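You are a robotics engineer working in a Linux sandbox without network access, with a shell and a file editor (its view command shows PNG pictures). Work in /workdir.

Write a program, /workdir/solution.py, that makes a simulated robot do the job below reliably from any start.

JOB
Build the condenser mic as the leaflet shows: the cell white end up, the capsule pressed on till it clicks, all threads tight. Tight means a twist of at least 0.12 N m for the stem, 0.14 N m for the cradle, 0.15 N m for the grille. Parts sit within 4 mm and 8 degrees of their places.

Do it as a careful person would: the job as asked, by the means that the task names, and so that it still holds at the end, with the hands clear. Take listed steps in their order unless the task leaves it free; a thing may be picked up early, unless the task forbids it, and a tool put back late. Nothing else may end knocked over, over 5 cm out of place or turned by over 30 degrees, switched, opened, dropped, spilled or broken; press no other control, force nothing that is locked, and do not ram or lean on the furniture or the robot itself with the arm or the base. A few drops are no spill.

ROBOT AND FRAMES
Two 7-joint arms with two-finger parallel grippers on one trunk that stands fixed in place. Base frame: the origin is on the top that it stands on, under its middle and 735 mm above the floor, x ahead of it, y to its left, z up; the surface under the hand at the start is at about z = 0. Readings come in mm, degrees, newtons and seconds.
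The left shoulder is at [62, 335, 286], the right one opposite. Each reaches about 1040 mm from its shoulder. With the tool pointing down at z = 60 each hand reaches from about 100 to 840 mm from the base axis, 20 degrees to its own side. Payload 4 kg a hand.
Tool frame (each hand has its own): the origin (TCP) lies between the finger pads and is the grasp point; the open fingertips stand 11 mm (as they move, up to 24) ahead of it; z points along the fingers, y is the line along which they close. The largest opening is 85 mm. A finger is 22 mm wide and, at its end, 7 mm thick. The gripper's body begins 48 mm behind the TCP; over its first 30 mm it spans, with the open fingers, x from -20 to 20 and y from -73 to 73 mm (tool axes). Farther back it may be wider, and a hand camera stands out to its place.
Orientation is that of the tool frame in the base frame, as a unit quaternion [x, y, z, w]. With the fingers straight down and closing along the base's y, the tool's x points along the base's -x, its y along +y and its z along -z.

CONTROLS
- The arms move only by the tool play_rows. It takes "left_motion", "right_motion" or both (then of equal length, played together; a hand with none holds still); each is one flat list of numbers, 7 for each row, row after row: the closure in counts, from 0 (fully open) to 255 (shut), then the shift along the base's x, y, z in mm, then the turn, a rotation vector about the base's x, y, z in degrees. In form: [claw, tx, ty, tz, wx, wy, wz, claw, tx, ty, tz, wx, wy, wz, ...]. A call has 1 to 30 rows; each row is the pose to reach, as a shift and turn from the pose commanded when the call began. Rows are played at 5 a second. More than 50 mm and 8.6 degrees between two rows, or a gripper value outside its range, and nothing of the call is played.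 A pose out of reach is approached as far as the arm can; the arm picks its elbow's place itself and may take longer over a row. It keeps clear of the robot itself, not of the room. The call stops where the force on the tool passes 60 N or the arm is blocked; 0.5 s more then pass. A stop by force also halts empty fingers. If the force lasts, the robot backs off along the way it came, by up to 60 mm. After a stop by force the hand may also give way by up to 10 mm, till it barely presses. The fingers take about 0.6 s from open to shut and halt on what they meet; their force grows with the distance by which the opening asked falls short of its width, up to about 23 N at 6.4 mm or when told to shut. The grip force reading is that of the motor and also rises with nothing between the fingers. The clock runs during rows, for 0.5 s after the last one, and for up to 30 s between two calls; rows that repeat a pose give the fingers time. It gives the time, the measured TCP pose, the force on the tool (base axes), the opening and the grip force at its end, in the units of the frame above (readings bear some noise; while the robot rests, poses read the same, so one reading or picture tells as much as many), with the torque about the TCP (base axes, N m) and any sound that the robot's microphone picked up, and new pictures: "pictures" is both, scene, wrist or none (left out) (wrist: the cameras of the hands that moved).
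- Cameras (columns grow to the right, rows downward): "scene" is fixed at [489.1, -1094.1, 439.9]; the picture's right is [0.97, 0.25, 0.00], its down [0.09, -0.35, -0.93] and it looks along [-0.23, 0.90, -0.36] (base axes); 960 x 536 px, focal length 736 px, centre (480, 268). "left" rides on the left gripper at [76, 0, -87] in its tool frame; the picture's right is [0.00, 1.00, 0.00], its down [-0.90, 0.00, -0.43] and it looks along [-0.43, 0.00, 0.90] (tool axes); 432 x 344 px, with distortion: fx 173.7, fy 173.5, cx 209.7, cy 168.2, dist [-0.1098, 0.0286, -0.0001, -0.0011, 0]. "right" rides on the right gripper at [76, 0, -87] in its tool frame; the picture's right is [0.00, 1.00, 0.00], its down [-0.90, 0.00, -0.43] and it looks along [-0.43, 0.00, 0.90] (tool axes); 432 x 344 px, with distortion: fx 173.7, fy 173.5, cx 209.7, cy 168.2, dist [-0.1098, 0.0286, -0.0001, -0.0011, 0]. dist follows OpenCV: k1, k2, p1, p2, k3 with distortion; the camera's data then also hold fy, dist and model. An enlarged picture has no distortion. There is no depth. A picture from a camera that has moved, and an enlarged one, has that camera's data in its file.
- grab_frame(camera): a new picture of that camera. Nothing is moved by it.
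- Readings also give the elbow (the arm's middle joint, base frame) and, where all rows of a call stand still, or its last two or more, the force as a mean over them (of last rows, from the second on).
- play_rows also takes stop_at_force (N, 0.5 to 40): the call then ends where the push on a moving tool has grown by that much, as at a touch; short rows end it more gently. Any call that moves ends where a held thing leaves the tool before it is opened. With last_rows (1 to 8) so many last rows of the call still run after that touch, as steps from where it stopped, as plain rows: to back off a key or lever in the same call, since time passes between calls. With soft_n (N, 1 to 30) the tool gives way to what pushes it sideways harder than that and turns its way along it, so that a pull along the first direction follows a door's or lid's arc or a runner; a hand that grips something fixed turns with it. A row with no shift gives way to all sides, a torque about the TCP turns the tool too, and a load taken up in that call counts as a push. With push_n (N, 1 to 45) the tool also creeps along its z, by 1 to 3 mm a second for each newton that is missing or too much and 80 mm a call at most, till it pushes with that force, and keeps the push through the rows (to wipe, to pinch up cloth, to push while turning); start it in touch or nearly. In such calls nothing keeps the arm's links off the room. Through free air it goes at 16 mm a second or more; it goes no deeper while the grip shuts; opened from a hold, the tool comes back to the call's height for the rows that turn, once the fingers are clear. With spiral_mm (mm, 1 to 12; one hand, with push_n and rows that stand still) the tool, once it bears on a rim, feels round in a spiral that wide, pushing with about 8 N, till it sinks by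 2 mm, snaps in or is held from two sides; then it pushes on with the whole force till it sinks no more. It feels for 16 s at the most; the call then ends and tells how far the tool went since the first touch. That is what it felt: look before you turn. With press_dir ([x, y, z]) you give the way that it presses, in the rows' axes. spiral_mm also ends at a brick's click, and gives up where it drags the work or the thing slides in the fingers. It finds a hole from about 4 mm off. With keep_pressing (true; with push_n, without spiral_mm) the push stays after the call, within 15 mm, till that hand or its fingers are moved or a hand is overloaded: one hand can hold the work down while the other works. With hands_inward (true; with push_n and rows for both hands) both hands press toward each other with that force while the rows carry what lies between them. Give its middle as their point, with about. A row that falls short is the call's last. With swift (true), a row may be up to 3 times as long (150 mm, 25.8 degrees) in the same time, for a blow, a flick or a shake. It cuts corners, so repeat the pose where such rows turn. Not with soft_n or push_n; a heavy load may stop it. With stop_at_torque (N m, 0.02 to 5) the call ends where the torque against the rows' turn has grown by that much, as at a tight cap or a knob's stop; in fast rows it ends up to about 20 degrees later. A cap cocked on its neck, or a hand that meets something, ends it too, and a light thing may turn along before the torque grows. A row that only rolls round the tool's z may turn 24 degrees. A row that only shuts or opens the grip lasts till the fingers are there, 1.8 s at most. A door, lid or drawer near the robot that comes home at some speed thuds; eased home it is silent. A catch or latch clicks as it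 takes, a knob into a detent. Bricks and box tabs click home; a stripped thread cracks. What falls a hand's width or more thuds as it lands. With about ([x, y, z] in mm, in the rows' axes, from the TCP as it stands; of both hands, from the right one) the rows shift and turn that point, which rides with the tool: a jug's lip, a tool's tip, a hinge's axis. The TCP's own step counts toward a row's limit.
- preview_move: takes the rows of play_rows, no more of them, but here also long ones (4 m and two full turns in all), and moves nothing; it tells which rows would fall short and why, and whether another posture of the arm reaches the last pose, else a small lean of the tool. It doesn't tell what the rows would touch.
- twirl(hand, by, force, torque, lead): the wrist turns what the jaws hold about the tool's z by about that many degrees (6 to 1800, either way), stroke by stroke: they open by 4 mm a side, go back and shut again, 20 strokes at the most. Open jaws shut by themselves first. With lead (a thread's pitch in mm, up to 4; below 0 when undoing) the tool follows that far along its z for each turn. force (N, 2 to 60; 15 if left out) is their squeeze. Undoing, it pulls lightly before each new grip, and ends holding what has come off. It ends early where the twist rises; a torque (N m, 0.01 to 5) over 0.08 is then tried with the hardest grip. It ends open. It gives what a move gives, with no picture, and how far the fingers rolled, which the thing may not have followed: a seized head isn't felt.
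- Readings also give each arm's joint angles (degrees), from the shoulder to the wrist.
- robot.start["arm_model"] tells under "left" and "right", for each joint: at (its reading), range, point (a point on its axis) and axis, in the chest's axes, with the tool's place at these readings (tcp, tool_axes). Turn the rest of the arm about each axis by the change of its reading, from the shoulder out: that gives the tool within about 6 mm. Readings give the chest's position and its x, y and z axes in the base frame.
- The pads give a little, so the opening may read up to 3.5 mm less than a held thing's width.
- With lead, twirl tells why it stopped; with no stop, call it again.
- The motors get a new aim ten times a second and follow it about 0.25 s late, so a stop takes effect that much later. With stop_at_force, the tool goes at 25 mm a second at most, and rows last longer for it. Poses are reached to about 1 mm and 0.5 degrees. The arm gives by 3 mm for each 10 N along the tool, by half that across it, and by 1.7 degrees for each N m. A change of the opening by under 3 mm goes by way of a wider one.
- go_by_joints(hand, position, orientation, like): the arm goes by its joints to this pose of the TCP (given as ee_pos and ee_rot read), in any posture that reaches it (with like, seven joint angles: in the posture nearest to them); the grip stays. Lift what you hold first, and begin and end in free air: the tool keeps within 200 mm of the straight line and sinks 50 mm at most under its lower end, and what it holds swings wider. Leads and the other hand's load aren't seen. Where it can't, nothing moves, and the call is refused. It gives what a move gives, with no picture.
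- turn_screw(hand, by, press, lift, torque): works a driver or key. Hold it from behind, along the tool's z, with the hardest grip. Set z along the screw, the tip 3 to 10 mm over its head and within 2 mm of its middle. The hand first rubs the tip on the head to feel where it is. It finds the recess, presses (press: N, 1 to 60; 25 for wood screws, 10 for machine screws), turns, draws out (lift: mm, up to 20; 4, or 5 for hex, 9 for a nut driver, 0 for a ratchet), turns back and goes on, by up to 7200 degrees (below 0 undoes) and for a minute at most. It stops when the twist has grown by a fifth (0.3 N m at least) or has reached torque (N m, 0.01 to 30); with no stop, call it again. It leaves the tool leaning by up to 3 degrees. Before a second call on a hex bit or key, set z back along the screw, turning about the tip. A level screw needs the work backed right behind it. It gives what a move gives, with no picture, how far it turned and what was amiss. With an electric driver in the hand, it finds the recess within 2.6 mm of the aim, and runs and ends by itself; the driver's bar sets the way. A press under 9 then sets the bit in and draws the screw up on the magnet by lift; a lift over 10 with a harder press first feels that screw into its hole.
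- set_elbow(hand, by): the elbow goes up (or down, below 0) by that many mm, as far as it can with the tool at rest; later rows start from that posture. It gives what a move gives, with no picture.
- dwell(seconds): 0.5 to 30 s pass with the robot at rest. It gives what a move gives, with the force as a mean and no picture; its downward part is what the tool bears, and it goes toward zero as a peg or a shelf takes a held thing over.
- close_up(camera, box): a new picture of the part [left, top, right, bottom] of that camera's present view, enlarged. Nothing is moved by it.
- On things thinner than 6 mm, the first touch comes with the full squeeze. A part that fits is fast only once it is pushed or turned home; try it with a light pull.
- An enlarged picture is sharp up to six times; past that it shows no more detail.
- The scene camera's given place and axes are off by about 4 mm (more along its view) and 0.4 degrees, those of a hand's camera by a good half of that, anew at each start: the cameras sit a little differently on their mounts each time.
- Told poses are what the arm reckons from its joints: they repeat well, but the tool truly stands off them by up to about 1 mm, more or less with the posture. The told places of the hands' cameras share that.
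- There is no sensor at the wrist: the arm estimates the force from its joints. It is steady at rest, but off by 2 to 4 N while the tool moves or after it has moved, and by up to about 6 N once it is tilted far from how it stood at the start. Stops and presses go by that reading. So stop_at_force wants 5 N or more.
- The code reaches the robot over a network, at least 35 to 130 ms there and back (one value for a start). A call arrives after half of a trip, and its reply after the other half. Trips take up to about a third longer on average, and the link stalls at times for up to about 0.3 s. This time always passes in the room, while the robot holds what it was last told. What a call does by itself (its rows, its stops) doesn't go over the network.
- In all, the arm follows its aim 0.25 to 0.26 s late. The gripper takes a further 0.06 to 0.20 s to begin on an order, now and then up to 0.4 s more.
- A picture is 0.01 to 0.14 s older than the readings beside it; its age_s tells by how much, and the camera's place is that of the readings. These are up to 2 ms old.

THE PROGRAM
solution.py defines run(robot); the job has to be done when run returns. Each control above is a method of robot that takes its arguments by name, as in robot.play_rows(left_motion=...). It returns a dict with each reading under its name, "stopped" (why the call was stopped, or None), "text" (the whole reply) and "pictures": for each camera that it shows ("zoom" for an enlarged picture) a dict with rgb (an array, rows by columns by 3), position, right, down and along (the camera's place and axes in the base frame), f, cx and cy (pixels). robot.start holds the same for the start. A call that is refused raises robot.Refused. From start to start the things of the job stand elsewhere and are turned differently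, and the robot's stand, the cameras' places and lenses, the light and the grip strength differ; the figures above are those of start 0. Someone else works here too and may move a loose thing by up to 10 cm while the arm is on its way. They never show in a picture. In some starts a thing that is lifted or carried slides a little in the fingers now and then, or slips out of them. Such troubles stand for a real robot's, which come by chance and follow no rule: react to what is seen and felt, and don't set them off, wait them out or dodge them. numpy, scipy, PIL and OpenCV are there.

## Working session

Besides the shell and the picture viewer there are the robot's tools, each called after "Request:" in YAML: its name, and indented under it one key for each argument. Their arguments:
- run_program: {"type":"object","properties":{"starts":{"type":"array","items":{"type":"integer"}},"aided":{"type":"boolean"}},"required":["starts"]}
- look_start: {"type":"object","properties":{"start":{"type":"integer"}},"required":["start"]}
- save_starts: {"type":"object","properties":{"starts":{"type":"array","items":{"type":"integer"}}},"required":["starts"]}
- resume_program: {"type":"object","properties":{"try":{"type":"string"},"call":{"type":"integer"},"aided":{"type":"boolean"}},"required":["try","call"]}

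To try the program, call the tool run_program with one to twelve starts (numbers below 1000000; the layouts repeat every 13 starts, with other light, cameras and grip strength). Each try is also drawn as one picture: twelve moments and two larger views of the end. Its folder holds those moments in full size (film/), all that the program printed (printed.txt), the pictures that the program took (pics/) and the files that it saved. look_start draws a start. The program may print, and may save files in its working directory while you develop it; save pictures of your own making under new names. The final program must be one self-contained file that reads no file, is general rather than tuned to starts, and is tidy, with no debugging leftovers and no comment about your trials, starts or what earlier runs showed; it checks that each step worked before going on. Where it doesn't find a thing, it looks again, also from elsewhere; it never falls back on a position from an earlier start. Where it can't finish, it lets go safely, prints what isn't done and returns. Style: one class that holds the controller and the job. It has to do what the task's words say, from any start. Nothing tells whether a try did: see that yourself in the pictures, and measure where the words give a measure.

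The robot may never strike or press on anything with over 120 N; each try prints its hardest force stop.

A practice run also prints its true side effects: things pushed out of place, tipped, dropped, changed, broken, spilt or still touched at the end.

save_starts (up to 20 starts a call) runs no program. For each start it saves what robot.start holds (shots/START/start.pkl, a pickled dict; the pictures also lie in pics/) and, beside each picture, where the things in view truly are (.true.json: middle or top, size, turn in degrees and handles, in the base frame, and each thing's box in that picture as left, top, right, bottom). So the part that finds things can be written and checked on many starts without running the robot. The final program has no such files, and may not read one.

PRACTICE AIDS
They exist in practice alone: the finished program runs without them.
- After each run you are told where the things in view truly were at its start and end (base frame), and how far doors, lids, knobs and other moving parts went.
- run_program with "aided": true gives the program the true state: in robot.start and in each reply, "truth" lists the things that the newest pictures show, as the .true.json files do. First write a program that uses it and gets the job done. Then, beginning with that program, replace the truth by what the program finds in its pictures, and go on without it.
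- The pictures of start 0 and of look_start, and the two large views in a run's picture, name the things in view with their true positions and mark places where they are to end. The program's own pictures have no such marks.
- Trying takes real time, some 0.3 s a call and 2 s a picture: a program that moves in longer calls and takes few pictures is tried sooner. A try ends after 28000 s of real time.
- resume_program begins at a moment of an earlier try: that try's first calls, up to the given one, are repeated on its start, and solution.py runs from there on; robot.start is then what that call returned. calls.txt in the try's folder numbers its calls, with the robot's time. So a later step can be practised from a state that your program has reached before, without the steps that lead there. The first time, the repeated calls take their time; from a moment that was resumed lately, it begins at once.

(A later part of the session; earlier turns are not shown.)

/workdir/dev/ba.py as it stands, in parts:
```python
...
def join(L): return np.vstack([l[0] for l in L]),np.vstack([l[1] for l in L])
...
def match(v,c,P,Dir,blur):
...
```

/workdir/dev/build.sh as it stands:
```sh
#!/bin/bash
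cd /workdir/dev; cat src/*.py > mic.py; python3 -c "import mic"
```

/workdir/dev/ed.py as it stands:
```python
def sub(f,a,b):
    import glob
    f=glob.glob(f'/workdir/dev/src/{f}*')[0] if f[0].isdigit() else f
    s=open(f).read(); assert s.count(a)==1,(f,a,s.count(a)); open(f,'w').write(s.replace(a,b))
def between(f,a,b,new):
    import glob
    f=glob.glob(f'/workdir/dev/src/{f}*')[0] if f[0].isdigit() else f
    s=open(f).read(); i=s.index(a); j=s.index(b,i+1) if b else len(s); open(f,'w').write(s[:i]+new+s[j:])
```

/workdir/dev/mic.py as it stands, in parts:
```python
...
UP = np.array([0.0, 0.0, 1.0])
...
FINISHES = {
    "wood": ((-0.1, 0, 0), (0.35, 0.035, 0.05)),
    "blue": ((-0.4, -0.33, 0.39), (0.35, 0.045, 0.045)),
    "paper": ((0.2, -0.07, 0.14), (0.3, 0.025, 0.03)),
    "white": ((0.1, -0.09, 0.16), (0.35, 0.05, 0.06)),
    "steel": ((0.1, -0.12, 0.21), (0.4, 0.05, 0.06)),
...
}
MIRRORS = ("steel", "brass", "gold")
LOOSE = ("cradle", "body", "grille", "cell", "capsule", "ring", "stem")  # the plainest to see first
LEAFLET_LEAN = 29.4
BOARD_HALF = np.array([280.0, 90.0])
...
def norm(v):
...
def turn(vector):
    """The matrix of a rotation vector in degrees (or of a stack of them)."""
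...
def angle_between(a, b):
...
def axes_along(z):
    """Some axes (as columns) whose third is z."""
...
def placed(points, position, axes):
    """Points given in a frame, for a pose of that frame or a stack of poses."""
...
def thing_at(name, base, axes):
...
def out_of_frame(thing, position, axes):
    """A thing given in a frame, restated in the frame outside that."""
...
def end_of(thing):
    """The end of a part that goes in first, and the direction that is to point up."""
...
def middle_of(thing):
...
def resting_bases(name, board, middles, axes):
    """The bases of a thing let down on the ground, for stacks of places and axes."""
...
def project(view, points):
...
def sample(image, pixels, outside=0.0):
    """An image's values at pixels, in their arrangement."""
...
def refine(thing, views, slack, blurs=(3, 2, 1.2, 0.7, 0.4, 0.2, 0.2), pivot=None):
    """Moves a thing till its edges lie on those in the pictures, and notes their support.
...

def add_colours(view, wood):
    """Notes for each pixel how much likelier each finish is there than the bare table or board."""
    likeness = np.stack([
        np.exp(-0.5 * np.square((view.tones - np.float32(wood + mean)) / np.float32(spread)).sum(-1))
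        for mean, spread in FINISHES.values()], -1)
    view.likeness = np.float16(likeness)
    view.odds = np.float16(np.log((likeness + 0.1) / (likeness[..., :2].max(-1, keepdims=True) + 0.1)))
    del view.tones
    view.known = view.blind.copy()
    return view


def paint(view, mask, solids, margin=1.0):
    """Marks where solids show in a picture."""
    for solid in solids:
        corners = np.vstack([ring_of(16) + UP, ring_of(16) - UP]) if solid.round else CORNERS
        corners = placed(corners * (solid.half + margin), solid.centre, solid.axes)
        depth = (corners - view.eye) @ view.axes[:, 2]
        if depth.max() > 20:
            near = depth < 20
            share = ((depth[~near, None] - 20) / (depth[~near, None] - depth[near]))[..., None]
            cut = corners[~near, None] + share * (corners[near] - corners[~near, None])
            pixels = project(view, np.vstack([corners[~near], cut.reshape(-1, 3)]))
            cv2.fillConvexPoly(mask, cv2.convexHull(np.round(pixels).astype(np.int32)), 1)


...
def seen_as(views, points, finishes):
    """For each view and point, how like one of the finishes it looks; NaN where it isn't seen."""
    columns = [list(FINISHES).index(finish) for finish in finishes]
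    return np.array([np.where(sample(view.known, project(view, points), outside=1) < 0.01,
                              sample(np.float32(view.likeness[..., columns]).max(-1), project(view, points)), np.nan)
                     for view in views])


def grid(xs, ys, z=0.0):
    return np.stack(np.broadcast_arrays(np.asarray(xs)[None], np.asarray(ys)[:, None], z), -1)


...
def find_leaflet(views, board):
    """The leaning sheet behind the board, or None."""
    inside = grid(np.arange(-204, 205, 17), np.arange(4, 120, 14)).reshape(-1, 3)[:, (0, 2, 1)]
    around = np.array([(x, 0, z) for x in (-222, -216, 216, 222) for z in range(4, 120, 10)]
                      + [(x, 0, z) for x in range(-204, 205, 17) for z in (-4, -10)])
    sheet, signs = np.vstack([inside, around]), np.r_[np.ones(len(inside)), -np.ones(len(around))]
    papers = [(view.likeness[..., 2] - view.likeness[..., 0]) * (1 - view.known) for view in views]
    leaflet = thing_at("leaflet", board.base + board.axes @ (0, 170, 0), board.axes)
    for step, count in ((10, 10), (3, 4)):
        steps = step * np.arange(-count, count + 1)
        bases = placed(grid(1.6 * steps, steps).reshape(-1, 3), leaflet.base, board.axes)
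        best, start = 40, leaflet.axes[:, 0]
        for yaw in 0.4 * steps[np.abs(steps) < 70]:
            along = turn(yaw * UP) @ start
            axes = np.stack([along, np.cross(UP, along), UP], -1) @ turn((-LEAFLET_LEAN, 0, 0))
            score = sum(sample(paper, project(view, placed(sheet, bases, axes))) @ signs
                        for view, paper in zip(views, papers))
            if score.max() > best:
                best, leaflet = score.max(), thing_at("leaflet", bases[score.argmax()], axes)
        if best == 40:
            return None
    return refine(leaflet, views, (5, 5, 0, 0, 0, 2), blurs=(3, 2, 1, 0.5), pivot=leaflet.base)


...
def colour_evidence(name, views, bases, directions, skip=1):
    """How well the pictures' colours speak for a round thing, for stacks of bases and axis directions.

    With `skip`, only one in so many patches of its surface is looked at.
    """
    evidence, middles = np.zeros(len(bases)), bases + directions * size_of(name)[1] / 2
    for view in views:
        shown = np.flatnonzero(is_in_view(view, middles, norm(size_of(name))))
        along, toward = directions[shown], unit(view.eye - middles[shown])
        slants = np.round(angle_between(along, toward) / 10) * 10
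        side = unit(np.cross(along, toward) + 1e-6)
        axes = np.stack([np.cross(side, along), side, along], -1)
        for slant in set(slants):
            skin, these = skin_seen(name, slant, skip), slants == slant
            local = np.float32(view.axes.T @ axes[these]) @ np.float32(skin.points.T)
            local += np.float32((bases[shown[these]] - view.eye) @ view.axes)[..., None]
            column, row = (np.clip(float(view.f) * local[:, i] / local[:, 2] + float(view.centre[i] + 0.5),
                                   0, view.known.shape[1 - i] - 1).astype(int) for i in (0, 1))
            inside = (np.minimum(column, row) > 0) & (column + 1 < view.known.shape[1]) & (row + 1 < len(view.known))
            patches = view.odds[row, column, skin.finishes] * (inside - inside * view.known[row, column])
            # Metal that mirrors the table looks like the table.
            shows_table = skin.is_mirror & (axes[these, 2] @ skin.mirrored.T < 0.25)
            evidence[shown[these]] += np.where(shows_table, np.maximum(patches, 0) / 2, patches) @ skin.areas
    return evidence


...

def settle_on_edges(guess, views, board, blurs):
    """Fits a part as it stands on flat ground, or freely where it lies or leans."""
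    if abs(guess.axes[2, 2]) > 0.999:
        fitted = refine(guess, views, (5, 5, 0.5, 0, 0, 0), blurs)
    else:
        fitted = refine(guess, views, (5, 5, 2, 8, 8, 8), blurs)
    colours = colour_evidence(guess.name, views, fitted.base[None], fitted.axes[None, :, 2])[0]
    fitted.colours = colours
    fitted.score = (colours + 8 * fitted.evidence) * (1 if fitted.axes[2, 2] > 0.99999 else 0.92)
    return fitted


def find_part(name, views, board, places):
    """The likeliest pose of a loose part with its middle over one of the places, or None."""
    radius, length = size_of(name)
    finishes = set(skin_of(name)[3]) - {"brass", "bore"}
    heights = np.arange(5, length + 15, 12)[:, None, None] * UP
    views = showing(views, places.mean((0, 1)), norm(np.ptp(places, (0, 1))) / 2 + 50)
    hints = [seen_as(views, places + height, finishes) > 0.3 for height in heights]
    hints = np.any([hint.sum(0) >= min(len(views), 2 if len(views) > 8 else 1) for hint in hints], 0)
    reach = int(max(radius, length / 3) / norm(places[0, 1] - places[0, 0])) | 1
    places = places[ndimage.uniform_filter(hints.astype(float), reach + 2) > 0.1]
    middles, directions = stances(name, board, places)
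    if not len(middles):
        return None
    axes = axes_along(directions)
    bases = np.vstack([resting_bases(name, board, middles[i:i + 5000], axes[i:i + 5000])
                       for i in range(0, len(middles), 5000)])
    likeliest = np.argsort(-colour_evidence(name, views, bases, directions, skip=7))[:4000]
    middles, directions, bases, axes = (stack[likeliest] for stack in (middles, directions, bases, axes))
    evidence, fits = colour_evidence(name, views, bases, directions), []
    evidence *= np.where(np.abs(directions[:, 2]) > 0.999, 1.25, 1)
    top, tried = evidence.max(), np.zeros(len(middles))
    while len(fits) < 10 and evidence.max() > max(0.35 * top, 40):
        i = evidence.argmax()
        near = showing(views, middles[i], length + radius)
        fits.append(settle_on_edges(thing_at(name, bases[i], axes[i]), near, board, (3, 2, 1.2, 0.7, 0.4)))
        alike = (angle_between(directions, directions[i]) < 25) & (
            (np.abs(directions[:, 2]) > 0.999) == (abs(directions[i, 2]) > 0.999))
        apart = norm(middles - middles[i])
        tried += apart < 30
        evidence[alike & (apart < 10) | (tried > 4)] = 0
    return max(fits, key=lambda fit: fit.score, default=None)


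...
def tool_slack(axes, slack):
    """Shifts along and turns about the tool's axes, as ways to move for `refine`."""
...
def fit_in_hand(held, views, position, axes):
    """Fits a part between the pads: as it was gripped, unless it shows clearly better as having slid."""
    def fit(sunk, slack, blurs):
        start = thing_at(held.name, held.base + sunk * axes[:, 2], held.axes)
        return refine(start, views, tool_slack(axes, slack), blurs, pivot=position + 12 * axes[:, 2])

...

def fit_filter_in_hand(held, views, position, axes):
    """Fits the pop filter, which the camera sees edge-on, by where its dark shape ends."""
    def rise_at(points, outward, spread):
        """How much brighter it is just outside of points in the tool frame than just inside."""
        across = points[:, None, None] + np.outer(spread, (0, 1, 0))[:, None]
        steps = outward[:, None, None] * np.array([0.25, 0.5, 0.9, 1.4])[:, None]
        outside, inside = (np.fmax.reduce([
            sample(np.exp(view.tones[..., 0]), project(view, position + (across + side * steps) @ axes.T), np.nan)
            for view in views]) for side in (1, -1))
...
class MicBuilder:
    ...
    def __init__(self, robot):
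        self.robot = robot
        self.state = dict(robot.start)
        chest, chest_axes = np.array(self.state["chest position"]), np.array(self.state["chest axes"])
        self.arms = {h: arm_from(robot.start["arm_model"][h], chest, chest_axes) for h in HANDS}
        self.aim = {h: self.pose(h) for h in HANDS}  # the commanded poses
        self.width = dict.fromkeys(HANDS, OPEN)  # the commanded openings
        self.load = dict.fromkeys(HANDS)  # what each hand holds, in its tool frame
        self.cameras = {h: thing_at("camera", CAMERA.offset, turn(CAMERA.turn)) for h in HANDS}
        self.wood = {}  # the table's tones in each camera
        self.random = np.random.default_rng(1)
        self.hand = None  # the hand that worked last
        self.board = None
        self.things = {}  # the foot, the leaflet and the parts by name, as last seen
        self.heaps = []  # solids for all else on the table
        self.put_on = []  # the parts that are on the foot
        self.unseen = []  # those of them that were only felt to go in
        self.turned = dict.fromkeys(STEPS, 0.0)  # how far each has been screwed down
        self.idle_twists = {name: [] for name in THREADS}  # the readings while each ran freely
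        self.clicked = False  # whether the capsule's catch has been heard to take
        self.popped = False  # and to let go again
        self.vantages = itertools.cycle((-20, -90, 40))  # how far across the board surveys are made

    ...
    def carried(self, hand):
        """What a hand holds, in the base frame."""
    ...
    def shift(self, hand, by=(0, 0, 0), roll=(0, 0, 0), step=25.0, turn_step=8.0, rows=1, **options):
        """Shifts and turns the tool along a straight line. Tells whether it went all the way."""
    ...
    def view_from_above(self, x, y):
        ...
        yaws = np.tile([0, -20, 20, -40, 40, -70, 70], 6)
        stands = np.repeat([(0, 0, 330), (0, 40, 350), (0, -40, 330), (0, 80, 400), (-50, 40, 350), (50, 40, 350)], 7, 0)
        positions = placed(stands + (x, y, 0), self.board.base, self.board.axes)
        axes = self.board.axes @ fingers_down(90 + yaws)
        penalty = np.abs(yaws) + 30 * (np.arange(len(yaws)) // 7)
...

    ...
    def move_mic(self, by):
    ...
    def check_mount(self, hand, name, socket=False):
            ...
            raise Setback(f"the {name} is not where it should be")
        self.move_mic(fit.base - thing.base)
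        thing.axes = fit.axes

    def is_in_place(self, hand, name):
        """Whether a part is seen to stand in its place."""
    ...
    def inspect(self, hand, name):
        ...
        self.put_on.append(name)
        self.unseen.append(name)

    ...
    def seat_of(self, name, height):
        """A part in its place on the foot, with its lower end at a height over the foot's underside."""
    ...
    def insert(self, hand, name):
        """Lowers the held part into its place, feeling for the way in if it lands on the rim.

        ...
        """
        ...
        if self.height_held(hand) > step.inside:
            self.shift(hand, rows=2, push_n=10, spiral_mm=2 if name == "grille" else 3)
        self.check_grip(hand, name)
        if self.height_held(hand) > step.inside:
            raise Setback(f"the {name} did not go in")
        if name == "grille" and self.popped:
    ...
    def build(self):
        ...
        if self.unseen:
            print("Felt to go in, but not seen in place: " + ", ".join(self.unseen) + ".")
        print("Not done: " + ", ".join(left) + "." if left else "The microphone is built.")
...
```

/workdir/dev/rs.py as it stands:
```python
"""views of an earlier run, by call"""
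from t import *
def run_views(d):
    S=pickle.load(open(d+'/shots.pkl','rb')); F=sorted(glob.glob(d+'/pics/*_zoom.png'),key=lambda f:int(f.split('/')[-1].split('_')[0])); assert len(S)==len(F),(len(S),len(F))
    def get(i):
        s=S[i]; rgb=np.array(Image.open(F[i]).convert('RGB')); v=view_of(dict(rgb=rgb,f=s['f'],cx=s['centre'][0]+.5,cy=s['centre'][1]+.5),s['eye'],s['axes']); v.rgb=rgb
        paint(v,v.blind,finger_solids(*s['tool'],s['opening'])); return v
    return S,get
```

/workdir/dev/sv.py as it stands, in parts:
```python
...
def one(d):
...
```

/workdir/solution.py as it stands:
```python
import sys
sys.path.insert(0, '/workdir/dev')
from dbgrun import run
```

```bash
cd /workdir/dev; python3 - <<'E'
from ed import *
between('47','def add_colours','def paint','''def likeness(tones_seen, finishes):
    """How like each of some finishes (along a new last axis) tones are, given beside the wood's."""
    means, spreads = np.float32([FINISHES[finish] for finish in finishes]).swapaxes(0, 1)
    return np.exp(-0.5 * np.square((tones_seen[..., None, :] - means) / spreads).sum(-1))


def add_colours(view, wood):
    """Notes for each pixel how much likelier each finish is there than the bare table or board."""
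    view.tones -= np.float32(wood)
    like = likeness(view.tones, FINISHES) + 0.1
    view.odds = np.int8(np.round(ODDS_SCALE * np.log(like / like[..., :2].max(-1, keepdims=True))))
    view.known = view.blind.copy()
    return view


''')
between('47','''    columns = [list(FINISHES).index(finish) for finish in finishes]''','def grid','''    return np.array([np.where(sample(view.known, project(view, points), outside=1) < 0.01,
                              likeness(sample(view.tones, project(view, points)), finishes).max(-1), np.nan)
                     for view in views])


''')
sub('47','''    papers = [(view.likeness[..., 2] - view.likeness[..., 0]) * (1 - view.known) for view in views]
''','''    papers = [likeness(view.tones, ("paper", "wood")) @ np.float32((1, -1)) * (1 - view.known) for view in views]
''')
sub('47','''skin.areas
    return evidence
''','''skin.areas
    return evidence / ODDS_SCALE
''')
between('47','''    axes = axes_along(directions)
    bases = np.vstack([resting''','''    evidence *= np.where''','''    bases, rough = np.zeros_like(middles), np.zeros(len(middles))
    for some in np.array_split(np.arange(len(middles)), len(middles) // 6000 + 1):
        bases[some] = resting_bases(name, board, middles[some], axes_along(directions[some]))
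        rough[some] = colour_evidence(name, views, bases[some], directions[some], skip=7)
    likeliest = np.argsort(-rough)[:4000]
    middles, directions, bases = middles[likeliest], directions[likeliest], bases[likeliest]
    evidence, fits = colour_evidence(name, views, bases, directions), []
''')
sub('47','''        fits.append(settle_on_edges(thing_at(name, bases[i], axes[i]), near, board, (3, 2, 1.2, 0.7, 0.4)))
''','''        fits.append(settle_on_edges(thing_at(name, bases[i], axes_along(directions[i])), near))
''')
between('47','def settle_on_edges','def find_part','''def settle_on_edges(guess, views):
    """Fits a part as it stands on flat ground, or freely where it lies or leans, and scores it."""
    is_standing = abs(guess.axes[2, 2]) > 0.999
    slack = (5, 5, 0.5, 0, 0, 0) if is_standing else (5, 5, 2, 8, 8, 8)
    fitted = refine(guess, views, slack, (3, 2, 1.2, 0.7, 0.4))
    colours = colour_evidence(guess.name, views, fitted.base[None], fitted.axes[None, :, 2])[0]
    fitted.score = (colours + 8 * fitted.evidence) * (1 if fitted.axes[2, 2] > 0.99999 else 0.92)
    return fitted


''')
sub('20','''MIRRORS = ("steel", "brass", "gold")
''','''MIRRORS = ("steel", "brass", "gold")
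ODDS_SCALE = 50  # log odds are kept as small whole numbers
''')
between('47','''    def fit(sunk, slack, blurs):''','def fit_filter_in_hand','''    def fit(sunk, swung, slack, blurs):
        swing = turn(swung * axes[:, 1])
        start = thing_at(held.name, pivot + swing @ (held.base + sunk * axes[:, 2] - pivot), swing @ held.axes)
        return refine(start, views, tool_slack(axes, slack), blurs, pivot)

    pivot = position + 12 * axes[:, 2]
    firm = fit(0, 0, (0.7, 0.15, 0.4, 0.3, 0.5, 0.1), (1, 0.6, 0.4, 0.2, 0.2))
    slid = max((fit(sunk, swung, (2, 0.3, 4, 3, 4, 2), (3, 2, 1.2, 0.7, 0.4, 0.2, 0.2))
                for sunk in (0, -6, 6, 12, 18) for swung in (0, -12, 12)), key=lambda each: each.evidence)
    return slid if slid.support > 1.2 * firm.support and slid.evidence > firm.evidence else firm


''')
sub('80','''            self.shift(hand, rows=2, push_n=10, spiral_mm=2 if name == "grille" else 3)
''','''            self.shift(hand, rows=2, push_n=10, spiral_mm=2 if name == "grille" else 3)
            dragged = (end_of(self.carried(hand))[0] - end_of(self.seat_of(name, 0))[0]) * (1, 1, 0)
            self.move_mic(dragged * (norm(dragged) > 3))
''')
sub('60','''        self.move_mic(fit.base - thing.base)
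        thing.axes = fit.axes
''','''        self.move_mic(fit.base - thing.base)
        thing.axes = fit.axes
        self.unseen.discard(name)
''')
sub('60','self.unseen.append(name)','self.unseen.add(name)')
sub('50','self.unseen = []  #','self.unseen = set()  #')
sub('80','", ".join(self.unseen)','", ".join(sorted(self.unseen))')
sub('60','''        stands = np.repeat([(0, 0, 330), (0, 40, 350), (0, -40, 330), (0, 80, 400), (-50, 40, 350), (50, 40, 350)], 7, 0)
        positions = placed(stands + (x, y, 0), self.board.base, self.board.axes)
''','''        stands = [(0, 0, 330), (0, 40, 350), (0, -40, 330), (0, 80, 400), (-50, 40, 350), (50, 40, 350)]
        positions = placed(np.repeat(stands, 7, 0) + (x, y, 0), self.board.base, self.board.axes)
''')
E
./build.sh; grep -n "likeness\|\.odds\|\.colours" mic.py | cut -c1-150; export OMP_NUM_THREADS=1 OPENBLAS_NUM_THREADS=1; echo "    import resource; print(resource.getrusage(0).ru_maxrss/1e3)" >> sv.py; (python3 sv.py 023_start11 024_start3 023_start5 024_start6 024_start26 > o1.txt 2>&1 &  python3 sv.py 024_start4 023_start12 024_start33 024_start34 020_start10 > o2.txt 2>&1; wait); cat o1.txt o2.txt
```

```text
613:def likeness(tones_seen, finishes):
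622:    like = likeness(view.tones, FINISHES) + 0.1
623:    view.odds = np.int8(np.round(ODDS_SCALE * np.log(like / like[..., :2].max(-1, keepdims=True))))
657:                              likeness(sample(view.tones, project(view, points)), finishes).max(-1), np.nan)
702:    papers = [likeness(view.tones, ("paper", "wood")) @ np.float32((1, -1)) * (1 - view.known) for view in views]
754:            patches = view.odds[row, column, skin.finishes] * (inside - inside * view.known[row, column])
1359:        view.odds[on_foot > 0] *= [finish not in ("dark", "bore") for finish in FINISHES]
023_start11 28s foot 0.8 0/0 s0.46 | filter 1.0 0/0 s0.59 | cradle 1.0 0/0 s0.68 | body 1.6 0/0 s0.64 | grille 0.6 0/0 s0.65 | cell 2.2 88/90 s0.69 | capsule 2.6 0/0 s0.38 | ring 1.1 0/0 s0.75 | stem 0.9 0/0 s0.54
024_start3 33s foot 1.9 0/0 s0.52 | filter 1.2 0/0 s0.60 | cradle 2.2 0/0 s0.73 | body 2.2 0/0 s0.68 | grille 1.5 14/14 s0.66 | cell 1.0 0/0 s0.77 | capsule 2.1 0/0 s0.55 | ring 1.4 0/0 s0.70 | stem 2.0 70/71 s0.51
023_start5 28s foot 1.4 0/0 s0.46 | filter 1.6 0/0 s0.58 | cradle 1.8 19/17 s0.66 | body 1.5 0/0 s0.65 | grille 1.4 0/0 s0.67 | cell 1.2 0/0 s0.62 | capsule 0.5 0/0 s0.51 | ring 1.6 0/0 s0.59 | stem 1.2 0/0 s0.53
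024_start6 27s foot 0.7 0/0 s0.45 | filter 0.7 0/0 s0.61 | cradle 0.9 0/0 s0.65 | body 0.7 0/0 s0.63 | grille 0.3 0/0 s0.57 | cell 1.1 0/0 s0.64 | capsule 2.4 27/26 s0.65 | ring 1.0 0/0 s0.61 | stem 0.4 0/0 s0.40
024_start26 35s foot 1.2 0/0 s0.45 | filter 2.5 0/0 s0.62 | cradle 1.4 0/0 s0.64 | body 0.3 0/0 s0.55 | grille 1.7 88/90 s0.61 | cell 0.9 0/0 s0.57 | capsule 1.7 0/0 s0.34 | ring 1.7 0/0 s0.61 | stem 0.7 0/0 s0.50
310.72
024_start4 27s foot 0.9 0/0 s0.43 | filter 1.1 0/0 s0.55 | cradle 1.3 0/0 s0.54 | body 0.7 0/0 s0.53 | grille 1.2 0/0 s0.38 | cell 1.2 0/0 s0.52 | capsule 1.3 180/180 s0.62 | ring 1.2 0/0 s0.58 | stem 0.7 0/0 s0.35
023_start12 31s foot 2.0 0/0 s0.50 | filter 1.8 0/0 s0.63 | cradle 1.2 0/0 s0.70 | body 0.9 0/0 s0.66 | grille 1.7 0/0 s0.70 | cell 1.3 0/0 s0.70 | capsule 3.3 0/0 s0.48 BAD [ 3.13  1.09 -0.11] | ring 2.8 0/0 s0.62 | stem 3.9 89/91 s0.45 BAD [-0.63  2.74  2.71]
024_start33 37s foot 1.0 0/0 s0.46 | filter 0.9 0/0 s0.56 | cradle 1.5 0/0 s0.63 | body 1.2 0/0 s0.69 | grille 1.9 0/0 s0.48 | cell 1.7 0/0 s0.63 | capsule 2.6 0/0 s0.52 | ring 2.0 0/0 s0.56 | stem 1.6 0/0 s0.48
024_start34 34s foot 1.5 0/0 s0.45 | filter 1.5 0/0 s0.51 | cradle 0.7 0/0 s0.70 | body 0.9 0/0 s0.64 | grille 2.0 0/0 s0.49 | cell 1.7 88/90 s0.66 | capsule 2.4 0/0 s0.58 | ring 2.4 0/0 s0.57 | stem 1.7 0/0 s0.40
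020_start10 31s foot 2.2 0/0 s0.50 | filter 1.5 0/0 s0.63 | cradle 1.5 0/0 s0.73 | body 2.5 0/0 s0.62 | grille 1.5 0/0 s0.57 | cell 1.4 0/0 s0.73 | capsule 1.1 0/0 s0.51 | ring 2.0 0/0 s0.64 | stem 1.6 0/0 s0.59
310.336
```

```bash
cd /workdir/dev; export OMP_NUM_THREADS=1 OPENBLAS_NUM_THREADS=1; python3 - <<'E'
import resource
r=lambda:resource.getrusage(0).ru_maxrss/1e3
import mic
from sv import *
import tracemalloc
for nm in ('add_colours','find_board','find_leaflet','find_foot','find_heaps','find_part'):
    def w(f=getattr(mic,nm),nm=nm):
        def g(*a,**k):
            b=tracemalloc.get_traced_memory()[0]; tracemalloc.reset_peak(); o=f(*a,**k); print(nm,a[0] if nm=='find_part' else '',round(b/1e6),round(tracemalloc.get_traced_memory()[1]/1e6),r(),end=' | '); return o
        return g
    setattr(mic,nm,w())
tracemalloc.start(); m=one('/workdir/runs/024_start3')
E
python3 - <<'E'
import sys; sys.path.insert(0,'/workdir/dev')
from rs import *
import re
for d in ('024_start3','024_start4','024_start26','023_start4','023_start11','023_start12','024_start34'):
    D='/workdir/runs/'+d; S,get=run_views(D); L=open(D+'/log.txt').read().splitlines()
    for l in L:
        mm=re.match(r'\[(\d+) .*fit_in_hand (\w+) sup (\S+) .*',l)
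        if not mm: continue
        c,n=int(mm[1]),mm[2]; i=[i for i,s in enumerate(S) if s['call']==c][0]; s=S[i]; v=get(i)
        held=out_of_frame(s['load'],*s['tool']); f=fit_in_hand(held,[v],*s['tool']); t=s['truth'].get(n)
        e=middle_of(f)-t['centre'] if t else None; tl=angle_between(f.axes[:,2],UP)
        old=l.split('truth err')[-1]; flag=t and (norm(e)>2.2 or abs(tl-t['tilt'])>2)
        if flag or abs(f.support-float(mm[3]))>.03: print(d,c,n,f'sup {f.support:.2f} (was {mm[3]}) err',e,f'tilt {tl:.1f}','| old',old, l.split('rot')[1][:16],flush=True)
E
```

```text
add_colours  29 68 175.872 | add_colours  31 70 175.872 | add_colours  33 72 175.872 | add_colours  36 75 175.872 | add_colours  38 77 175.872 | add_colours  40 79 175.872 | add_colours  66 105 203.596 | add_colours  68 108 203.596 | add_colours  71 110 203.6 | add_colours  73 112 211.536 | add_colours  75 114 211.536 | add_colours  77 116 211.54 | add_colours  104 143 246.232 | add_colours  106 145 246.232 | add_colours  108 147 246.236 | add_colours  110 149 246.236 | add_colours  112 152 246.236 | add_colours  115 154 246.88 | find_board  117 127 249.976 | find_leaflet  117 140 250.36 | find_foot  118 125 250.796 | find_heaps  118 127 251.064 | find_part cradle 119 179 278.628 | find_part body 119 204 306.992 | find_part grille 120 197 306.992 | find_part cell 120 204 306.992 | find_part capsule 120 162 306.992 | find_part stem 121 196 306.992 | 024_start3 60s foot 1.9 0/0 s0.52 | filter 1.2 0/0 s0.60 | cradle 2.2 0/0 s0.73 | body 2.2 0/0 s0.68 | grille 1.5 14/14 s0.66 | cell 1.0 0/0 s0.77 | capsule 2.1 0/0 s0.55 | ring 1.4 0/0 s0.70 | stem 2.0 70/71 s0.51
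024_start3 472 grille sup 0.64 (was 0.43) err [ 0.67 -0.19  0.87] tilt 13.5 | old  [ 0.89 12.29 19.02] tilt 13  0.6 tilt 0.7 tr
023_start4 321 capsule sup 0.50 (was 0.58) err [-0.53 -0.66 -0.17] tilt 179.8 | old  [0.51 1.24 2.73] tilt 180  0.3 tilt 179.6 
023_start4 382 capsule sup 0.52 (was 0.59) err [-0.63 -0.12 -0.22] tilt 0.6 | old  [-0.31 -0.13  0.27] tilt 3  1.7 tilt 1.7 tr
023_start4 465 ring sup 0.60 (was 0.67) err [-0.89  0.6   0.64] tilt 0.7 | old  [-0.43  0.18  0.74] tilt 3  3.0 tilt 2.8 tr
023_start4 498 grille sup 0.40 (was 0.31) err [-0.64 -0.13  1.19] tilt 3.8 | old  [-0.53 -0.76  0.14] tilt 2  0.2 tilt 0.4 tr
023_start4 532 grille sup 0.48 (was 0.31) err [-0.76 -0.48 -0.07] tilt 4.0 | old  [-0.47  1.35  1.48] tilt 4  3.5 tilt 3.5 tr
023_start4 538 grille sup 0.55 (was 0.39) err [-1.   -0.61 -0.27] tilt 3.0 | old  [-0.73  1.    0.92] tilt 3  0.3 tilt 0.1 tr
023_start4 547 grille sup 0.51 (was 0.30) err [-0.61  0.29 -0.4 ] tilt 4.1 | old  [-1.15  0.78 -0.49] tilt 4  0.4 tilt 0.6 tr
023_start4 553 grille sup 0.54 (was 0.34) err [-0.43 -0.04  0.34] tilt 3.7 | old  [-0.72  0.71  0.71] tilt 4  0.2 tilt 0.3 tr
023_start4 565 grille sup 0.53 (was 0.42) err [-0.33 -0.2   0.63] tilt 2.2 | old  [-0.18 -0.58  0.41] tilt 3  0.4 tilt 0.3 tr
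023_start11 306 cell sup 0.61 (was 0.58) err [-2.44 -0.01 -2.09] tilt 87.8 | old  [-1.65  0.   -0.8 ] tilt 92  0.3 tilt 90.1 t
023_start11 365 cell sup 0.60 (was 0.20) err [ 0.03  0.43 -0.35] tilt 1.0 | old  [-0.6  -0.18 12.54] tilt 1  0.2 tilt 0.3 tr
023_start11 368 cell sup 0.61 (was 0.20) err [ 0.32  0.51 -0.22] tilt 1.0 | old  [-0.28 -0.05 12.63] tilt 1  0.3 tilt 0.3 tr
023_start11 372 cell sup 0.61 (was 0.17) err [ 1.21 -0.16 -0.87] tilt 0.7 | old  [-0.14  0.06 13.05] tilt 1  0.3 tilt 0.3 tr
024_start34 374 capsule sup 0.61 (was 0.61) err [ 0.56 -0.35  0.7 ] tilt 2.1 | old  [ 0.56 -0.27  0.75] tilt 0  1.6 tilt 1.9 tr
```

```bash
cd /workdir/dev; python3 - <<'E'
from ed import *
sub('47','len(middles) // 6000 + 1','len(middles) // 2000 + 1')
E
./build.sh; export OMP_NUM_THREADS=1 OPENBLAS_NUM_THREADS=1; (python3 sv.py 024_start3 > o1.txt 2>&1 & python3 fake.py 5 > o2.txt 2>&1; wait); cat o1.txt; tail -3 o2.txt; cp ../solution.py stub.py; cp mic.py ../solution.py; cp -r src src_025; awk 'length>120' ../solution.py | wc -l
```

```text
024_start3 35s foot 1.9 0/0 s0.52 | filter 1.2 0/0 s0.60 | cradle 2.2 0/0 s0.73 | body 2.2 0/0 s0.68 | grille 1.5 14/14 s0.66 | cell 1.0 0/0 s0.77 | capsule 2.1 0/0 s0.55 | ring 1.4 0/0 s0.70 | stem 2.0 70/71 s0.51
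252.68
  filter  right cost 44 tilt 1 slant 90  t=0.1
The microphone is built.
  done 8 moves 53 12s
0
```

Request:
run_program:
  starts: [40,41,42,43,44,45,46,47,48,49,51]

```text
start 40: the program ran to its end; ended at 765 s after 529 calls; force stops 0; side effects: none; picture: runs/025_start40/film.png
truly, at the start (base frame, mm): microphone body middle [242.0, -366.0, 41.0], turned 107.0 degrees; microphone cell middle [407.0, -322.0, 34.0], turned -31.0 degrees; trim ring middle [477.0, -435.0, 19.0], turned -135.0 degrees; pop filter middle [523.0, -353.0, 104.0], turned -45.0 degrees; stem middle [198.0, -198.0, 34.0], turned 145.0 degrees; cradle middle [146.0, -56.0, 27.0], turned -63.0 degrees; capsule middle [166.0, -253.0, 10.0], turned -159.0 degrees; grille middle [284.0, -432.0, 25.0], turned 61.0 degrees; microphone leaflet middle [513.0, -35.0, 133.0], turned -32.0 degrees; microphone foot middle [336.0, -230.0, 29.0], turned -45.0 degrees; microphone board middle [336.0, -230.0, 18.0], turned -45.0 degrees
truly, at the end (base frame, mm): microphone body middle [335.0, -229.0, 119.0], turned 107.0 degrees; microphone cell middle [335.0, -229.0, 143.0], turned -31.0 degrees; trim ring middle [336.0, -229.0, 150.0], turned -75.0 degrees; pop filter middle [300.0, -264.0, 119.0], turned -46.0 degrees; stem middle [335.0, -229.0, 52.0], turned -5.0 degrees; cradle middle [335.0, -229.0, 85.0], turned -3.0 degrees; grille middle [335.0, -229.0, 177.0], turned -151.0 degrees
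The microphone is built.

start 41: the program ran to its end; ended at 795 s after 561 calls; force stops 0; side effects: none; picture: runs/025_start41/film.png
truly, at the start (base frame, mm): microphone body middle [173.0, -273.0, 41.0], turned -150.0 degrees; microphone cell middle [469.0, -359.0, 34.0], turned 150.0 degrees; trim ring middle [477.0, -435.0, 19.0], turned -135.0 degrees; pop filter middle [523.0, -354.0, 104.0], turned -45.0 degrees; stem middle [528.0, -297.0, 34.0], turned 63.0 degrees; cradle middle [149.0, -78.0, 27.0], turned -107.0 degrees; capsule middle [407.0, -319.0, 19.0], turned -43.0 degrees; grille middle [343.0, -406.0, 25.0], turned -135.0 degrees; microphone leaflet middle [510.0, -78.0, 133.0], turned -45.0 degrees; microphone foot middle [336.0, -230.0, 29.0], turned -45.0 degrees; microphone board middle [336.0, -230.0, 18.0], turned -45.0 degrees; orange band t-shirt middle [754.0, -408.0, 36.0], its own corners (two of the hem, then the upper outer ends) [[811.0, -352.0, 2.0], [767.0, -410.0, 2.0], [656.0, -376.0, 1.0], [852.0, -428.0, 1.0]], the middle of its top edge [687.0, -457.0, 5.0], 19% lying open
truly, at the end (base frame, mm): microphone body middle [336.0, -230.0, 119.0], turned -119.0 degrees; microphone cell middle [336.0, -230.0, 143.0], turned 25.0 degrees; trim ring middle [336.0, -229.0, 150.0], turned -104.0 degrees; pop filter middle [300.0, -264.0, 119.0], turned -46.0 degrees; stem middle [336.0, -230.0, 52.0], turned 62.0 degrees; cradle middle [336.0, -230.0, 85.0], turned 42.0 degrees; capsule middle [336.0, -230.0, 169.0], turned 3.0 degrees; grille middle [336.0, -230.0, 177.0], turned 107.0 degrees
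The microphone is built.

start 42: the program ran to its end; ended at 856 s after 634 calls; force stops 0; side effects: none; picture: runs/025_start42/film.png
truly, at the start (base frame, mm): microphone body middle [216.0, -9.0, 50.0], turned -123.0 degrees; microphone cell middle [423.0, -288.0, 34.0], turned 15.0 degrees; trim ring middle [477.0, -435.0, 19.0], turned -135.0 degrees; pop filter middle [523.0, -353.0, 104.0], turned -45.0 degrees; stem middle [456.0, -177.0, 18.0], turned -137.0 degrees; cradle middle [139.0, -41.0, 27.0], turned -100.0 degrees; capsule middle [559.0, -479.0, 10.0], turned 44.0 degrees; grille middle [176.0, -226.0, 29.0], turned 178.0 degrees; microphone leaflet middle [521.0, -86.0, 133.0], turned -45.0 degrees; microphone foot middle [336.0, -230.0, 29.0], turned -45.0 degrees; microphone board middle [336.0, -230.0, 18.0], turned -45.0 degrees; teal band t-shirt middle [165.0, 196.0, 36.0], its own corners (two of the hem, then the upper outer ends) [[108.0, 140.0, 2.0], [152.0, 198.0, 2.0], [263.0, 164.0, 1.0], [67.0, 216.0, 1.0]], the middle of its top edge [232.0, 245.0, 5.0], 19% lying open
truly, at the end (base frame, mm): microphone body middle [334.0, -229.0, 119.0], turned 162.0 degrees; microphone cell middle [334.0, -229.0, 143.0], turned 15.0 degrees; trim ring middle [334.0, -229.0, 150.0], turned -105.0 degrees; pop filter middle [300.0, -263.0, 119.0], turned -46.0 degrees; stem middle [335.0, -229.0, 52.0], turned 89.0 degrees; cradle middle [335.0, -229.0, 85.0], turned 19.0 degrees; capsule middle [334.0, -229.0, 169.0], turned 90.0 degrees; grille middle [334.0, -229.0, 177.0], turned 148.0 degrees
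Setback: the grille was not where it had been.
Setback: the grille was not where it had been.
The microphone is built.

start 43: the program ran to its end; ended at 983 s after 640 calls; force stops 0; side effects: none; picture: runs/025_start43/film.png
truly, at the start (base frame, mm): microphone body middle [138.0, -47.0, 50.0], turned 3.0 degrees; microphone cell middle [161.0, -342.0, 25.0], turned 101.0 degrees; trim ring middle [442.0, -470.0, 19.0], turned -135.0 degrees; pop filter middle [488.0, -389.0, 104.0], turned -45.0 degrees; stem middle [149.0, -284.0, 25.0], turned 100.0 degrees; cradle middle [165.0, -168.0, 27.0], turned -129.0 degrees; capsule middle [569.0, -342.0, 10.0], turned 75.0 degrees; grille middle [185.0, -409.0, 25.0], turned -154.0 degrees; microphone leaflet middle [469.0, -78.0, 133.0], turned -45.0 degrees; microphone foot middle [301.0, -265.0, 29.0], turned -45.0 degrees; microphone board middle [301.0, -265.0, 18.0], turned -45.0 degrees; orange band t-shirt middle [719.0, -443.0, 36.0], its own corners (two of the hem, then the upper outer ends) [[776.0, -387.0, 2.0], [732.0, -446.0, 2.0], [621.0, -411.0, 1.0], [817.0, -463.0, 1.0]], the middle of its top edge [652.0, -492.0, 5.0], 19% lying open
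truly, at the end (base frame, mm): microphone body middle [299.0, -265.0, 119.0], turned 78.0 degrees; trim ring middle [299.0, -266.0, 150.0], turned -121.0 degrees; pop filter middle [264.0, -300.0, 119.0], turned -45.0 degrees; stem middle [299.0, -266.0, 52.0], turned -166.0 degrees; cradle middle [299.0, -266.0, 85.0], turned 95.0 degrees; capsule middle [299.0, -265.0, 169.0], turned -67.0 degrees; grille middle [299.0, -265.0, 177.0], turned -156.0 degrees
The microphone is built.

start 44: the program ran to its end; ended at 800 s after 552 calls; force stops 0; side effects: none; picture: runs/025_start44/film.png
truly, at the start (base frame, mm): microphone body middle [216.0, -49.0, 50.0], turned 26.0 degrees; microphone cell middle [288.0, -363.0, 25.0], turned -40.0 degrees; trim ring middle [477.0, -435.0, 19.0], turned -135.0 degrees; pop filter middle [523.0, -354.0, 104.0], turned -45.0 degrees; stem middle [360.0, -308.0, 34.0], turned -19.0 degrees; cradle middle [178.0, -212.0, 25.0], turned -74.0 degrees; capsule middle [172.0, -321.0, 10.0], turned 32.0 degrees; grille middle [456.0, -258.0, 34.0], turned -137.0 degrees; microphone leaflet middle [530.0, -91.0, 133.0], turned -43.0 degrees; microphone foot middle [336.0, -230.0, 29.0], turned -45.0 degrees; microphone board middle [336.0, -230.0, 18.0], turned -45.0 degrees; orange band t-shirt middle [754.0, -408.0, 36.0], its own corners (two of the hem, then the upper outer ends) [[811.0, -352.0, 2.0], [767.0, -410.0, 2.0], [656.0, -376.0, 1.0], [852.0, -428.0, 1.0]], the middle of its top edge [687.0, -457.0, 5.0], 19% lying open
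truly, at the end (base frame, mm): microphone body middle [338.0, -231.0, 119.0], turned -20.0 degrees; trim ring middle [338.0, -231.0, 150.0], turned -85.0 degrees; pop filter middle [300.0, -262.0, 119.0], turned -50.0 degrees; stem middle [338.0, -231.0, 52.0], turned -169.0 degrees; cradle middle [338.0, -231.0, 85.0], turned 14.0 degrees; grille middle [338.0, -231.0, 177.0], turned 99.0 degrees
The microphone is built.

start 45: the program ran to its end; ended at 518 s after 374 calls; force stops 0; side effects: none; picture: runs/025_start45/film.png
truly, at the start (base frame, mm): microphone body middle [89.0, -195.0, 41.0], turned 155.0 degrees; microphone cell middle [351.0, -443.0, 34.0], turned 95.0 degrees; trim ring middle [230.0, -445.0, 19.0], turned -180.0 degrees; pop filter middle [320.0, -420.0, 104.0], turned -90.0 degrees; stem middle [80.0, -98.0, 25.0], turned -144.0 degrees; capsule middle [173.0, -344.0, 14.0], turned 36.0 degrees; grille middle [158.0, -276.0, 25.0], turned -122.0 degrees; orange band t-shirt middle [445.0, -622.0, 36.0], its own corners (two of the hem, then the upper outer ends) [[524.0, -622.0, 2.0], [452.0, -633.0, 2.0], [398.0, -529.0, 1.0], [500.0, -705.0, 1.0]], the middle of its top edge [363.0, -609.0, 5.0], 19% lying open; microphone leaflet middle [515.0, -157.0, 133.0], turned -92.0 degrees; teal band t-shirt middle [455.0, 222.0, 36.0], its own corners (two of the hem, then the upper outer ends) [[376.0, 222.0, 2.0], [448.0, 233.0, 2.0], [502.0, 129.0, 1.0], [400.0, 305.0, 1.0]], the middle of its top edge [537.0, 209.0, 5.0], 19% lying open; microphone foot middle [275.0, -200.0, 29.0], turned -90.0 degrees; microphone board middle [275.0, -200.0, 18.0], turned -90.0 degrees
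truly, at the end (base frame, mm): microphone body middle [121.0, -231.0, 21.0], turned 89.0 degrees; microphone cell middle [351.0, -443.0, 34.0], turned 95.0 degrees; trim ring middle [230.0, -445.0, 19.0], turned 180.0 degrees; pop filter middle [320.0, -420.0, 104.0], turned -90.0 degrees; stem middle [275.0, -200.0, 52.0], turned 8.0 degrees; cradle middle [275.0, -200.0, 85.0], turned 89.0 degrees; capsule middle [173.0, -344.0, 14.0], turned 35.0 degrees; grille middle [158.0, -276.0, 25.0], turned -122.0 degrees
Setback: the body is not between the fingers.
Setback: the body is nowhere to be seen.
Setback: the body is nowhere to be seen.
Setback: the body is nowhere to be seen.
Setback: the body is nowhere to be seen.
Setback: the body is nowhere to be seen.
Setback: the body is nowhere to be seen.
Not done: body, cell, capsule, ring, grille, filter.

start 46: the program ran to its end; ended at 772 s after 543 calls; force stops 0; side effects: none; picture: runs/025_start46/film.png
truly, at the start (base frame, mm): microphone body middle [268.0, 221.0, 50.0], turned -105.0 degrees; microphone cell middle [227.0, -78.0, 34.0], turned 117.0 degrees; trim ring middle [180.0, -195.0, 19.0], turned 180.0 degrees; pop filter middle [270.0, -170.0, 104.0], turned -90.0 degrees; stem middle [191.0, 230.0, 34.0], turned 136.0 degrees; cradle middle [90.0, 208.0, 18.0], turned 49.0 degrees; capsule middle [143.0, -55.0, 19.0], turned -13.0 degrees; grille middle [83.0, -45.0, 25.0], turned -7.0 degrees; microphone leaflet middle [475.0, 45.0, 133.0], turned -86.0 degrees; teal band t-shirt middle [405.0, 472.0, 36.0], its own corners (two of the hem, then the upper outer ends) [[326.0, 472.0, 2.0], [398.0, 483.0, 2.0], [452.0, 379.0, 1.0], [350.0, 555.0, 1.0]],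 the middle of its top edge [487.0, 459.0, 5.0], 19% lying open; microphone foot middle [225.0, 50.0, 29.0], turned -90.0 degrees; microphone board middle [225.0, 50.0, 18.0], turned -90.0 degrees; orange band t-shirt middle [395.0, -372.0, 36.0], its own corners (two of the hem, then the upper outer ends) [[474.0, -373.0, 2.0], [402.0, -383.0, 2.0], [348.0, -280.0, 1.0], [450.0, -455.0, 1.0]], the middle of its top edge [313.0, -359.0, 5.0], 19% lying open
truly, at the end (base frame, mm): microphone body middle [225.0, 50.0, 119.0], turned -90.0 degrees; microphone cell middle [225.0, 50.0, 143.0], turned 101.0 degrees; trim ring middle [225.0, 50.0, 150.0], turned -167.0 degrees; pop filter middle [177.0, 50.0, 119.0], turned -91.0 degrees; cradle middle [226.0, 49.0, 85.0], turned -116.0 degrees; grille middle [225.0, 50.0, 177.0], turned -40.0 degrees
Setback: go_by_joints was refused: it found no way there; nothing moved.
The microphone is built.

start 47: the program ran to its end; ended at 817 s after 584 calls; force stops 0; side effects: none; picture: runs/025_start47/film.png
truly, at the start (base frame, mm): microphone body middle [228.0, -21.0, 50.0], turned 106.0 degrees; microphone cell middle [202.0, -266.0, 7.0], turned 135.0 degrees; trim ring middle [477.0, -435.0, 19.0], turned -135.0 degrees; pop filter middle [523.0, -354.0, 104.0], turned -45.0 degrees; stem middle [194.0, -349.0, 25.0], turned 39.0 degrees; cradle middle [149.0, -251.0, 18.0], turned 130.0 degrees; capsule middle [511.0, -401.0, 19.0], turned 128.0 degrees; grille middle [293.0, -416.0, 25.0], turned -163.0 degrees; microphone leaflet middle [530.0, -113.0, 133.0], turned -41.0 degrees; microphone foot middle [336.0, -230.0, 29.0], turned -45.0 degrees; microphone board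 middle [336.0, -230.0, 18.0], turned -45.0 degrees; orange band t-shirt middle [754.0, -408.0, 36.0], its own corners (two of the hem, then the upper outer ends) [[811.0, -352.0, 2.0], [767.0, -410.0, 2.0], [656.0, -376.0, 1.0], [852.0, -428.0, 1.0]], the middle of its top edge [687.0, -457.0, 5.0], 19% lying open; teal band t-shirt middle [165.0, 195.0, 36.0], its own corners (two of the hem, then the upper outer ends) [[108.0, 140.0, 2.0], [152.0, 198.0, 2.0], [263.0, 164.0, 1.0], [67.0, 216.0, 1.0]], the middle of its top edge [232.0, 245.0, 5.0], 19% lying open
truly, at the end (base frame, mm): microphone body middle [336.0, -229.0, 119.0], turned 61.0 degrees; microphone cell middle [336.0, -228.0, 143.0], turned -20.0 degrees; trim ring middle [336.0, -228.0, 150.0], turned -105.0 degrees; pop filter middle [302.0, -263.0, 119.0], turned -45.0 degrees; stem middle [337.0, -229.0, 52.0], turned 159.0 degrees; cradle middle [337.0, -229.0, 85.0], turned -171.0 degrees; capsule middle [336.0, -229.0, 169.0], turned -21.0 degrees; grille middle [336.0, -229.0, 177.0], turned 93.0 degrees
The microphone is built.

start 48: the program ran to its end; ended at 687 s after 492 calls; force stops 0; side effects: none; picture: runs/025_start48/film.png
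truly, at the start (base frame, mm): microphone body middle [315.0, -105.0, 50.0], turned 55.0 degrees; microphone cell middle [465.0, -572.0, 25.0], turned 124.0 degrees; trim ring middle [477.0, -435.0, 19.0], turned -135.0 degrees; pop filter middle [523.0, -353.0, 104.0], turned -45.0 degrees; stem middle [441.0, -314.0, 34.0], turned 24.0 degrees; cradle middle [143.0, -61.0, 27.0], turned 29.0 degrees; capsule middle [240.0, -128.0, 19.0], turned 162.0 degrees; grille middle [236.0, -317.0, 25.0], turned -139.0 degrees; microphone leaflet middle [520.0, -97.0, 133.0], turned -46.0 degrees; microphone foot middle [336.0, -230.0, 29.0], turned -45.0 degrees; microphone board middle [336.0, -230.0, 18.0], turned -45.0 degrees; teal band t-shirt middle [165.0, 196.0, 36.0], its own corners (two of the hem, then the upper outer ends) [[108.0, 140.0, 2.0], [152.0, 198.0, 2.0], [263.0, 164.0, 1.0], [67.0, 216.0, 1.0]], the middle of its top edge [232.0, 245.0, 5.0], 19% lying open
truly, at the end (base frame, mm): microphone body middle [336.0, -230.0, 119.0], turned 26.0 degrees; microphone cell middle [336.0, -229.0, 143.0], turned -149.0 degrees; trim ring middle [336.0, -230.0, 150.0], turned -89.0 degrees; pop filter middle [300.0, -263.0, 119.0], turned -46.0 degrees; stem middle [336.0, -230.0, 52.0], turned 37.0 degrees; cradle middle [336.0, -230.0, 85.0], turned 163.0 degrees; capsule middle [336.0, -230.0, 169.0], turned 117.0 degrees; grille middle [336.0, -230.0, 177.0], turned 9.0 degrees
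The microphone is built.

start 49: the program ran to its end; ended at 741 s after 557 calls; force stops 0; side effects: none; picture: runs/025_start49/film.png
truly, at the start (base frame, mm): microphone body middle [153.0, -87.0, 50.0], turned 173.0 degrees; microphone cell middle [441.0, -351.0, 34.0], turned 13.0 degrees; trim ring middle [477.0, -435.0, 19.0], turned -135.0 degrees; pop filter middle [523.0, -354.0, 104.0], turned -45.0 degrees; stem middle [445.0, -271.0, 34.0], turned 51.0 degrees; cradle middle [255.0, -377.0, 18.0], turned -17.0 degrees; capsule middle [190.0, -264.0, 10.0], turned -62.0 degrees; grille middle [385.0, -392.0, 34.0], turned -176.0 degrees; microphone leaflet middle [504.0, -53.0, 133.0], turned -37.0 degrees; orange band t-shirt middle [754.0, -408.0, 36.0], its own corners (two of the hem, then the upper outer ends) [[811.0, -352.0, 2.0], [767.0, -410.0, 2.0], [656.0, -376.0, 1.0], [852.0, -428.0, 1.0]], the middle of its top edge [687.0, -457.0, 5.0], 19% lying open; microphone foot middle [336.0, -230.0, 29.0], turned -45.0 degrees; microphone board middle [336.0, -230.0, 18.0], turned -45.0 degrees
truly, at the end (base frame, mm): microphone body middle [336.0, -231.0, 119.0], turned 128.0 degrees; microphone cell middle [336.0, -231.0, 143.0], turned 59.0 degrees; trim ring middle [336.0, -231.0, 150.0], turned -74.0 degrees; pop filter middle [300.0, -265.0, 119.0], turned -46.0 degrees; stem middle [335.0, -231.0, 52.0], turned 95.0 degrees; cradle middle [335.0, -231.0, 85.0], turned 147.0 degrees; grille middle [336.0, -231.0, 177.0], turned 12.0 degrees
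Setback: the capsule was not where it had been.
The microphone is built.

start 51: the program ran to its end; ended at 765 s after 570 calls; force stops 0; side effects: none; picture: runs/025_start51/film.png
truly, at the start (base frame, mm): microphone body middle [188.0, -317.0, 41.0], turned 146.0 degrees; microphone cell middle [288.0, -306.0, 34.0], turned 97.0 degrees; trim ring middle [477.0, -435.0, 19.0], turned -135.0 degrees; pop filter middle [523.0, -353.0, 104.0], turned -45.0 degrees; stem middle [556.0, -281.0, 10.0], turned -45.0 degrees; cradle middle [168.0, -48.0, 27.0], turned 14.0 degrees; capsule middle [621.0, -338.0, 10.0], turned 159.0 degrees; grille middle [421.0, -306.0, 34.0], turned 178.0 degrees; microphone leaflet middle [501.0, -32.0, 133.0], turned -52.0 degrees; microphone foot middle [336.0, -230.0, 29.0], turned -45.0 degrees; microphone board middle [336.0, -230.0, 18.0], turned -45.0 degrees; teal band t-shirt middle [165.0, 196.0, 36.0], its own corners (two of the hem, then the upper outer ends) [[108.0, 140.0, 2.0], [152.0, 198.0, 2.0], [263.0, 164.0, 1.0], [67.0, 216.0, 1.0]], the middle of its top edge [232.0, 245.0, 5.0], 19% lying open
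truly, at the end (base frame, mm): microphone body middle [334.0, -230.0, 119.0], turned 161.0 degrees; microphone cell middle [334.0, -231.0, 143.0], turned 111.0 degrees; trim ring middle [334.0, -230.0, 150.0], turned -90.0 degrees; pop filter middle [299.0, -263.0, 119.0], turned -47.0 degrees; stem middle [335.0, -230.0, 52.0], turned -123.0 degrees; cradle middle [335.0, -230.0, 85.0], turned 146.0 degrees; capsule middle [334.0, -230.0, 169.0], turned 174.0 degrees; grille middle [334.0, -230.0, 177.0], turned 11.0 degrees
Setback: the stem was not where it had been.
Setback: the stem was not where it had been.
The microphone is built.
```

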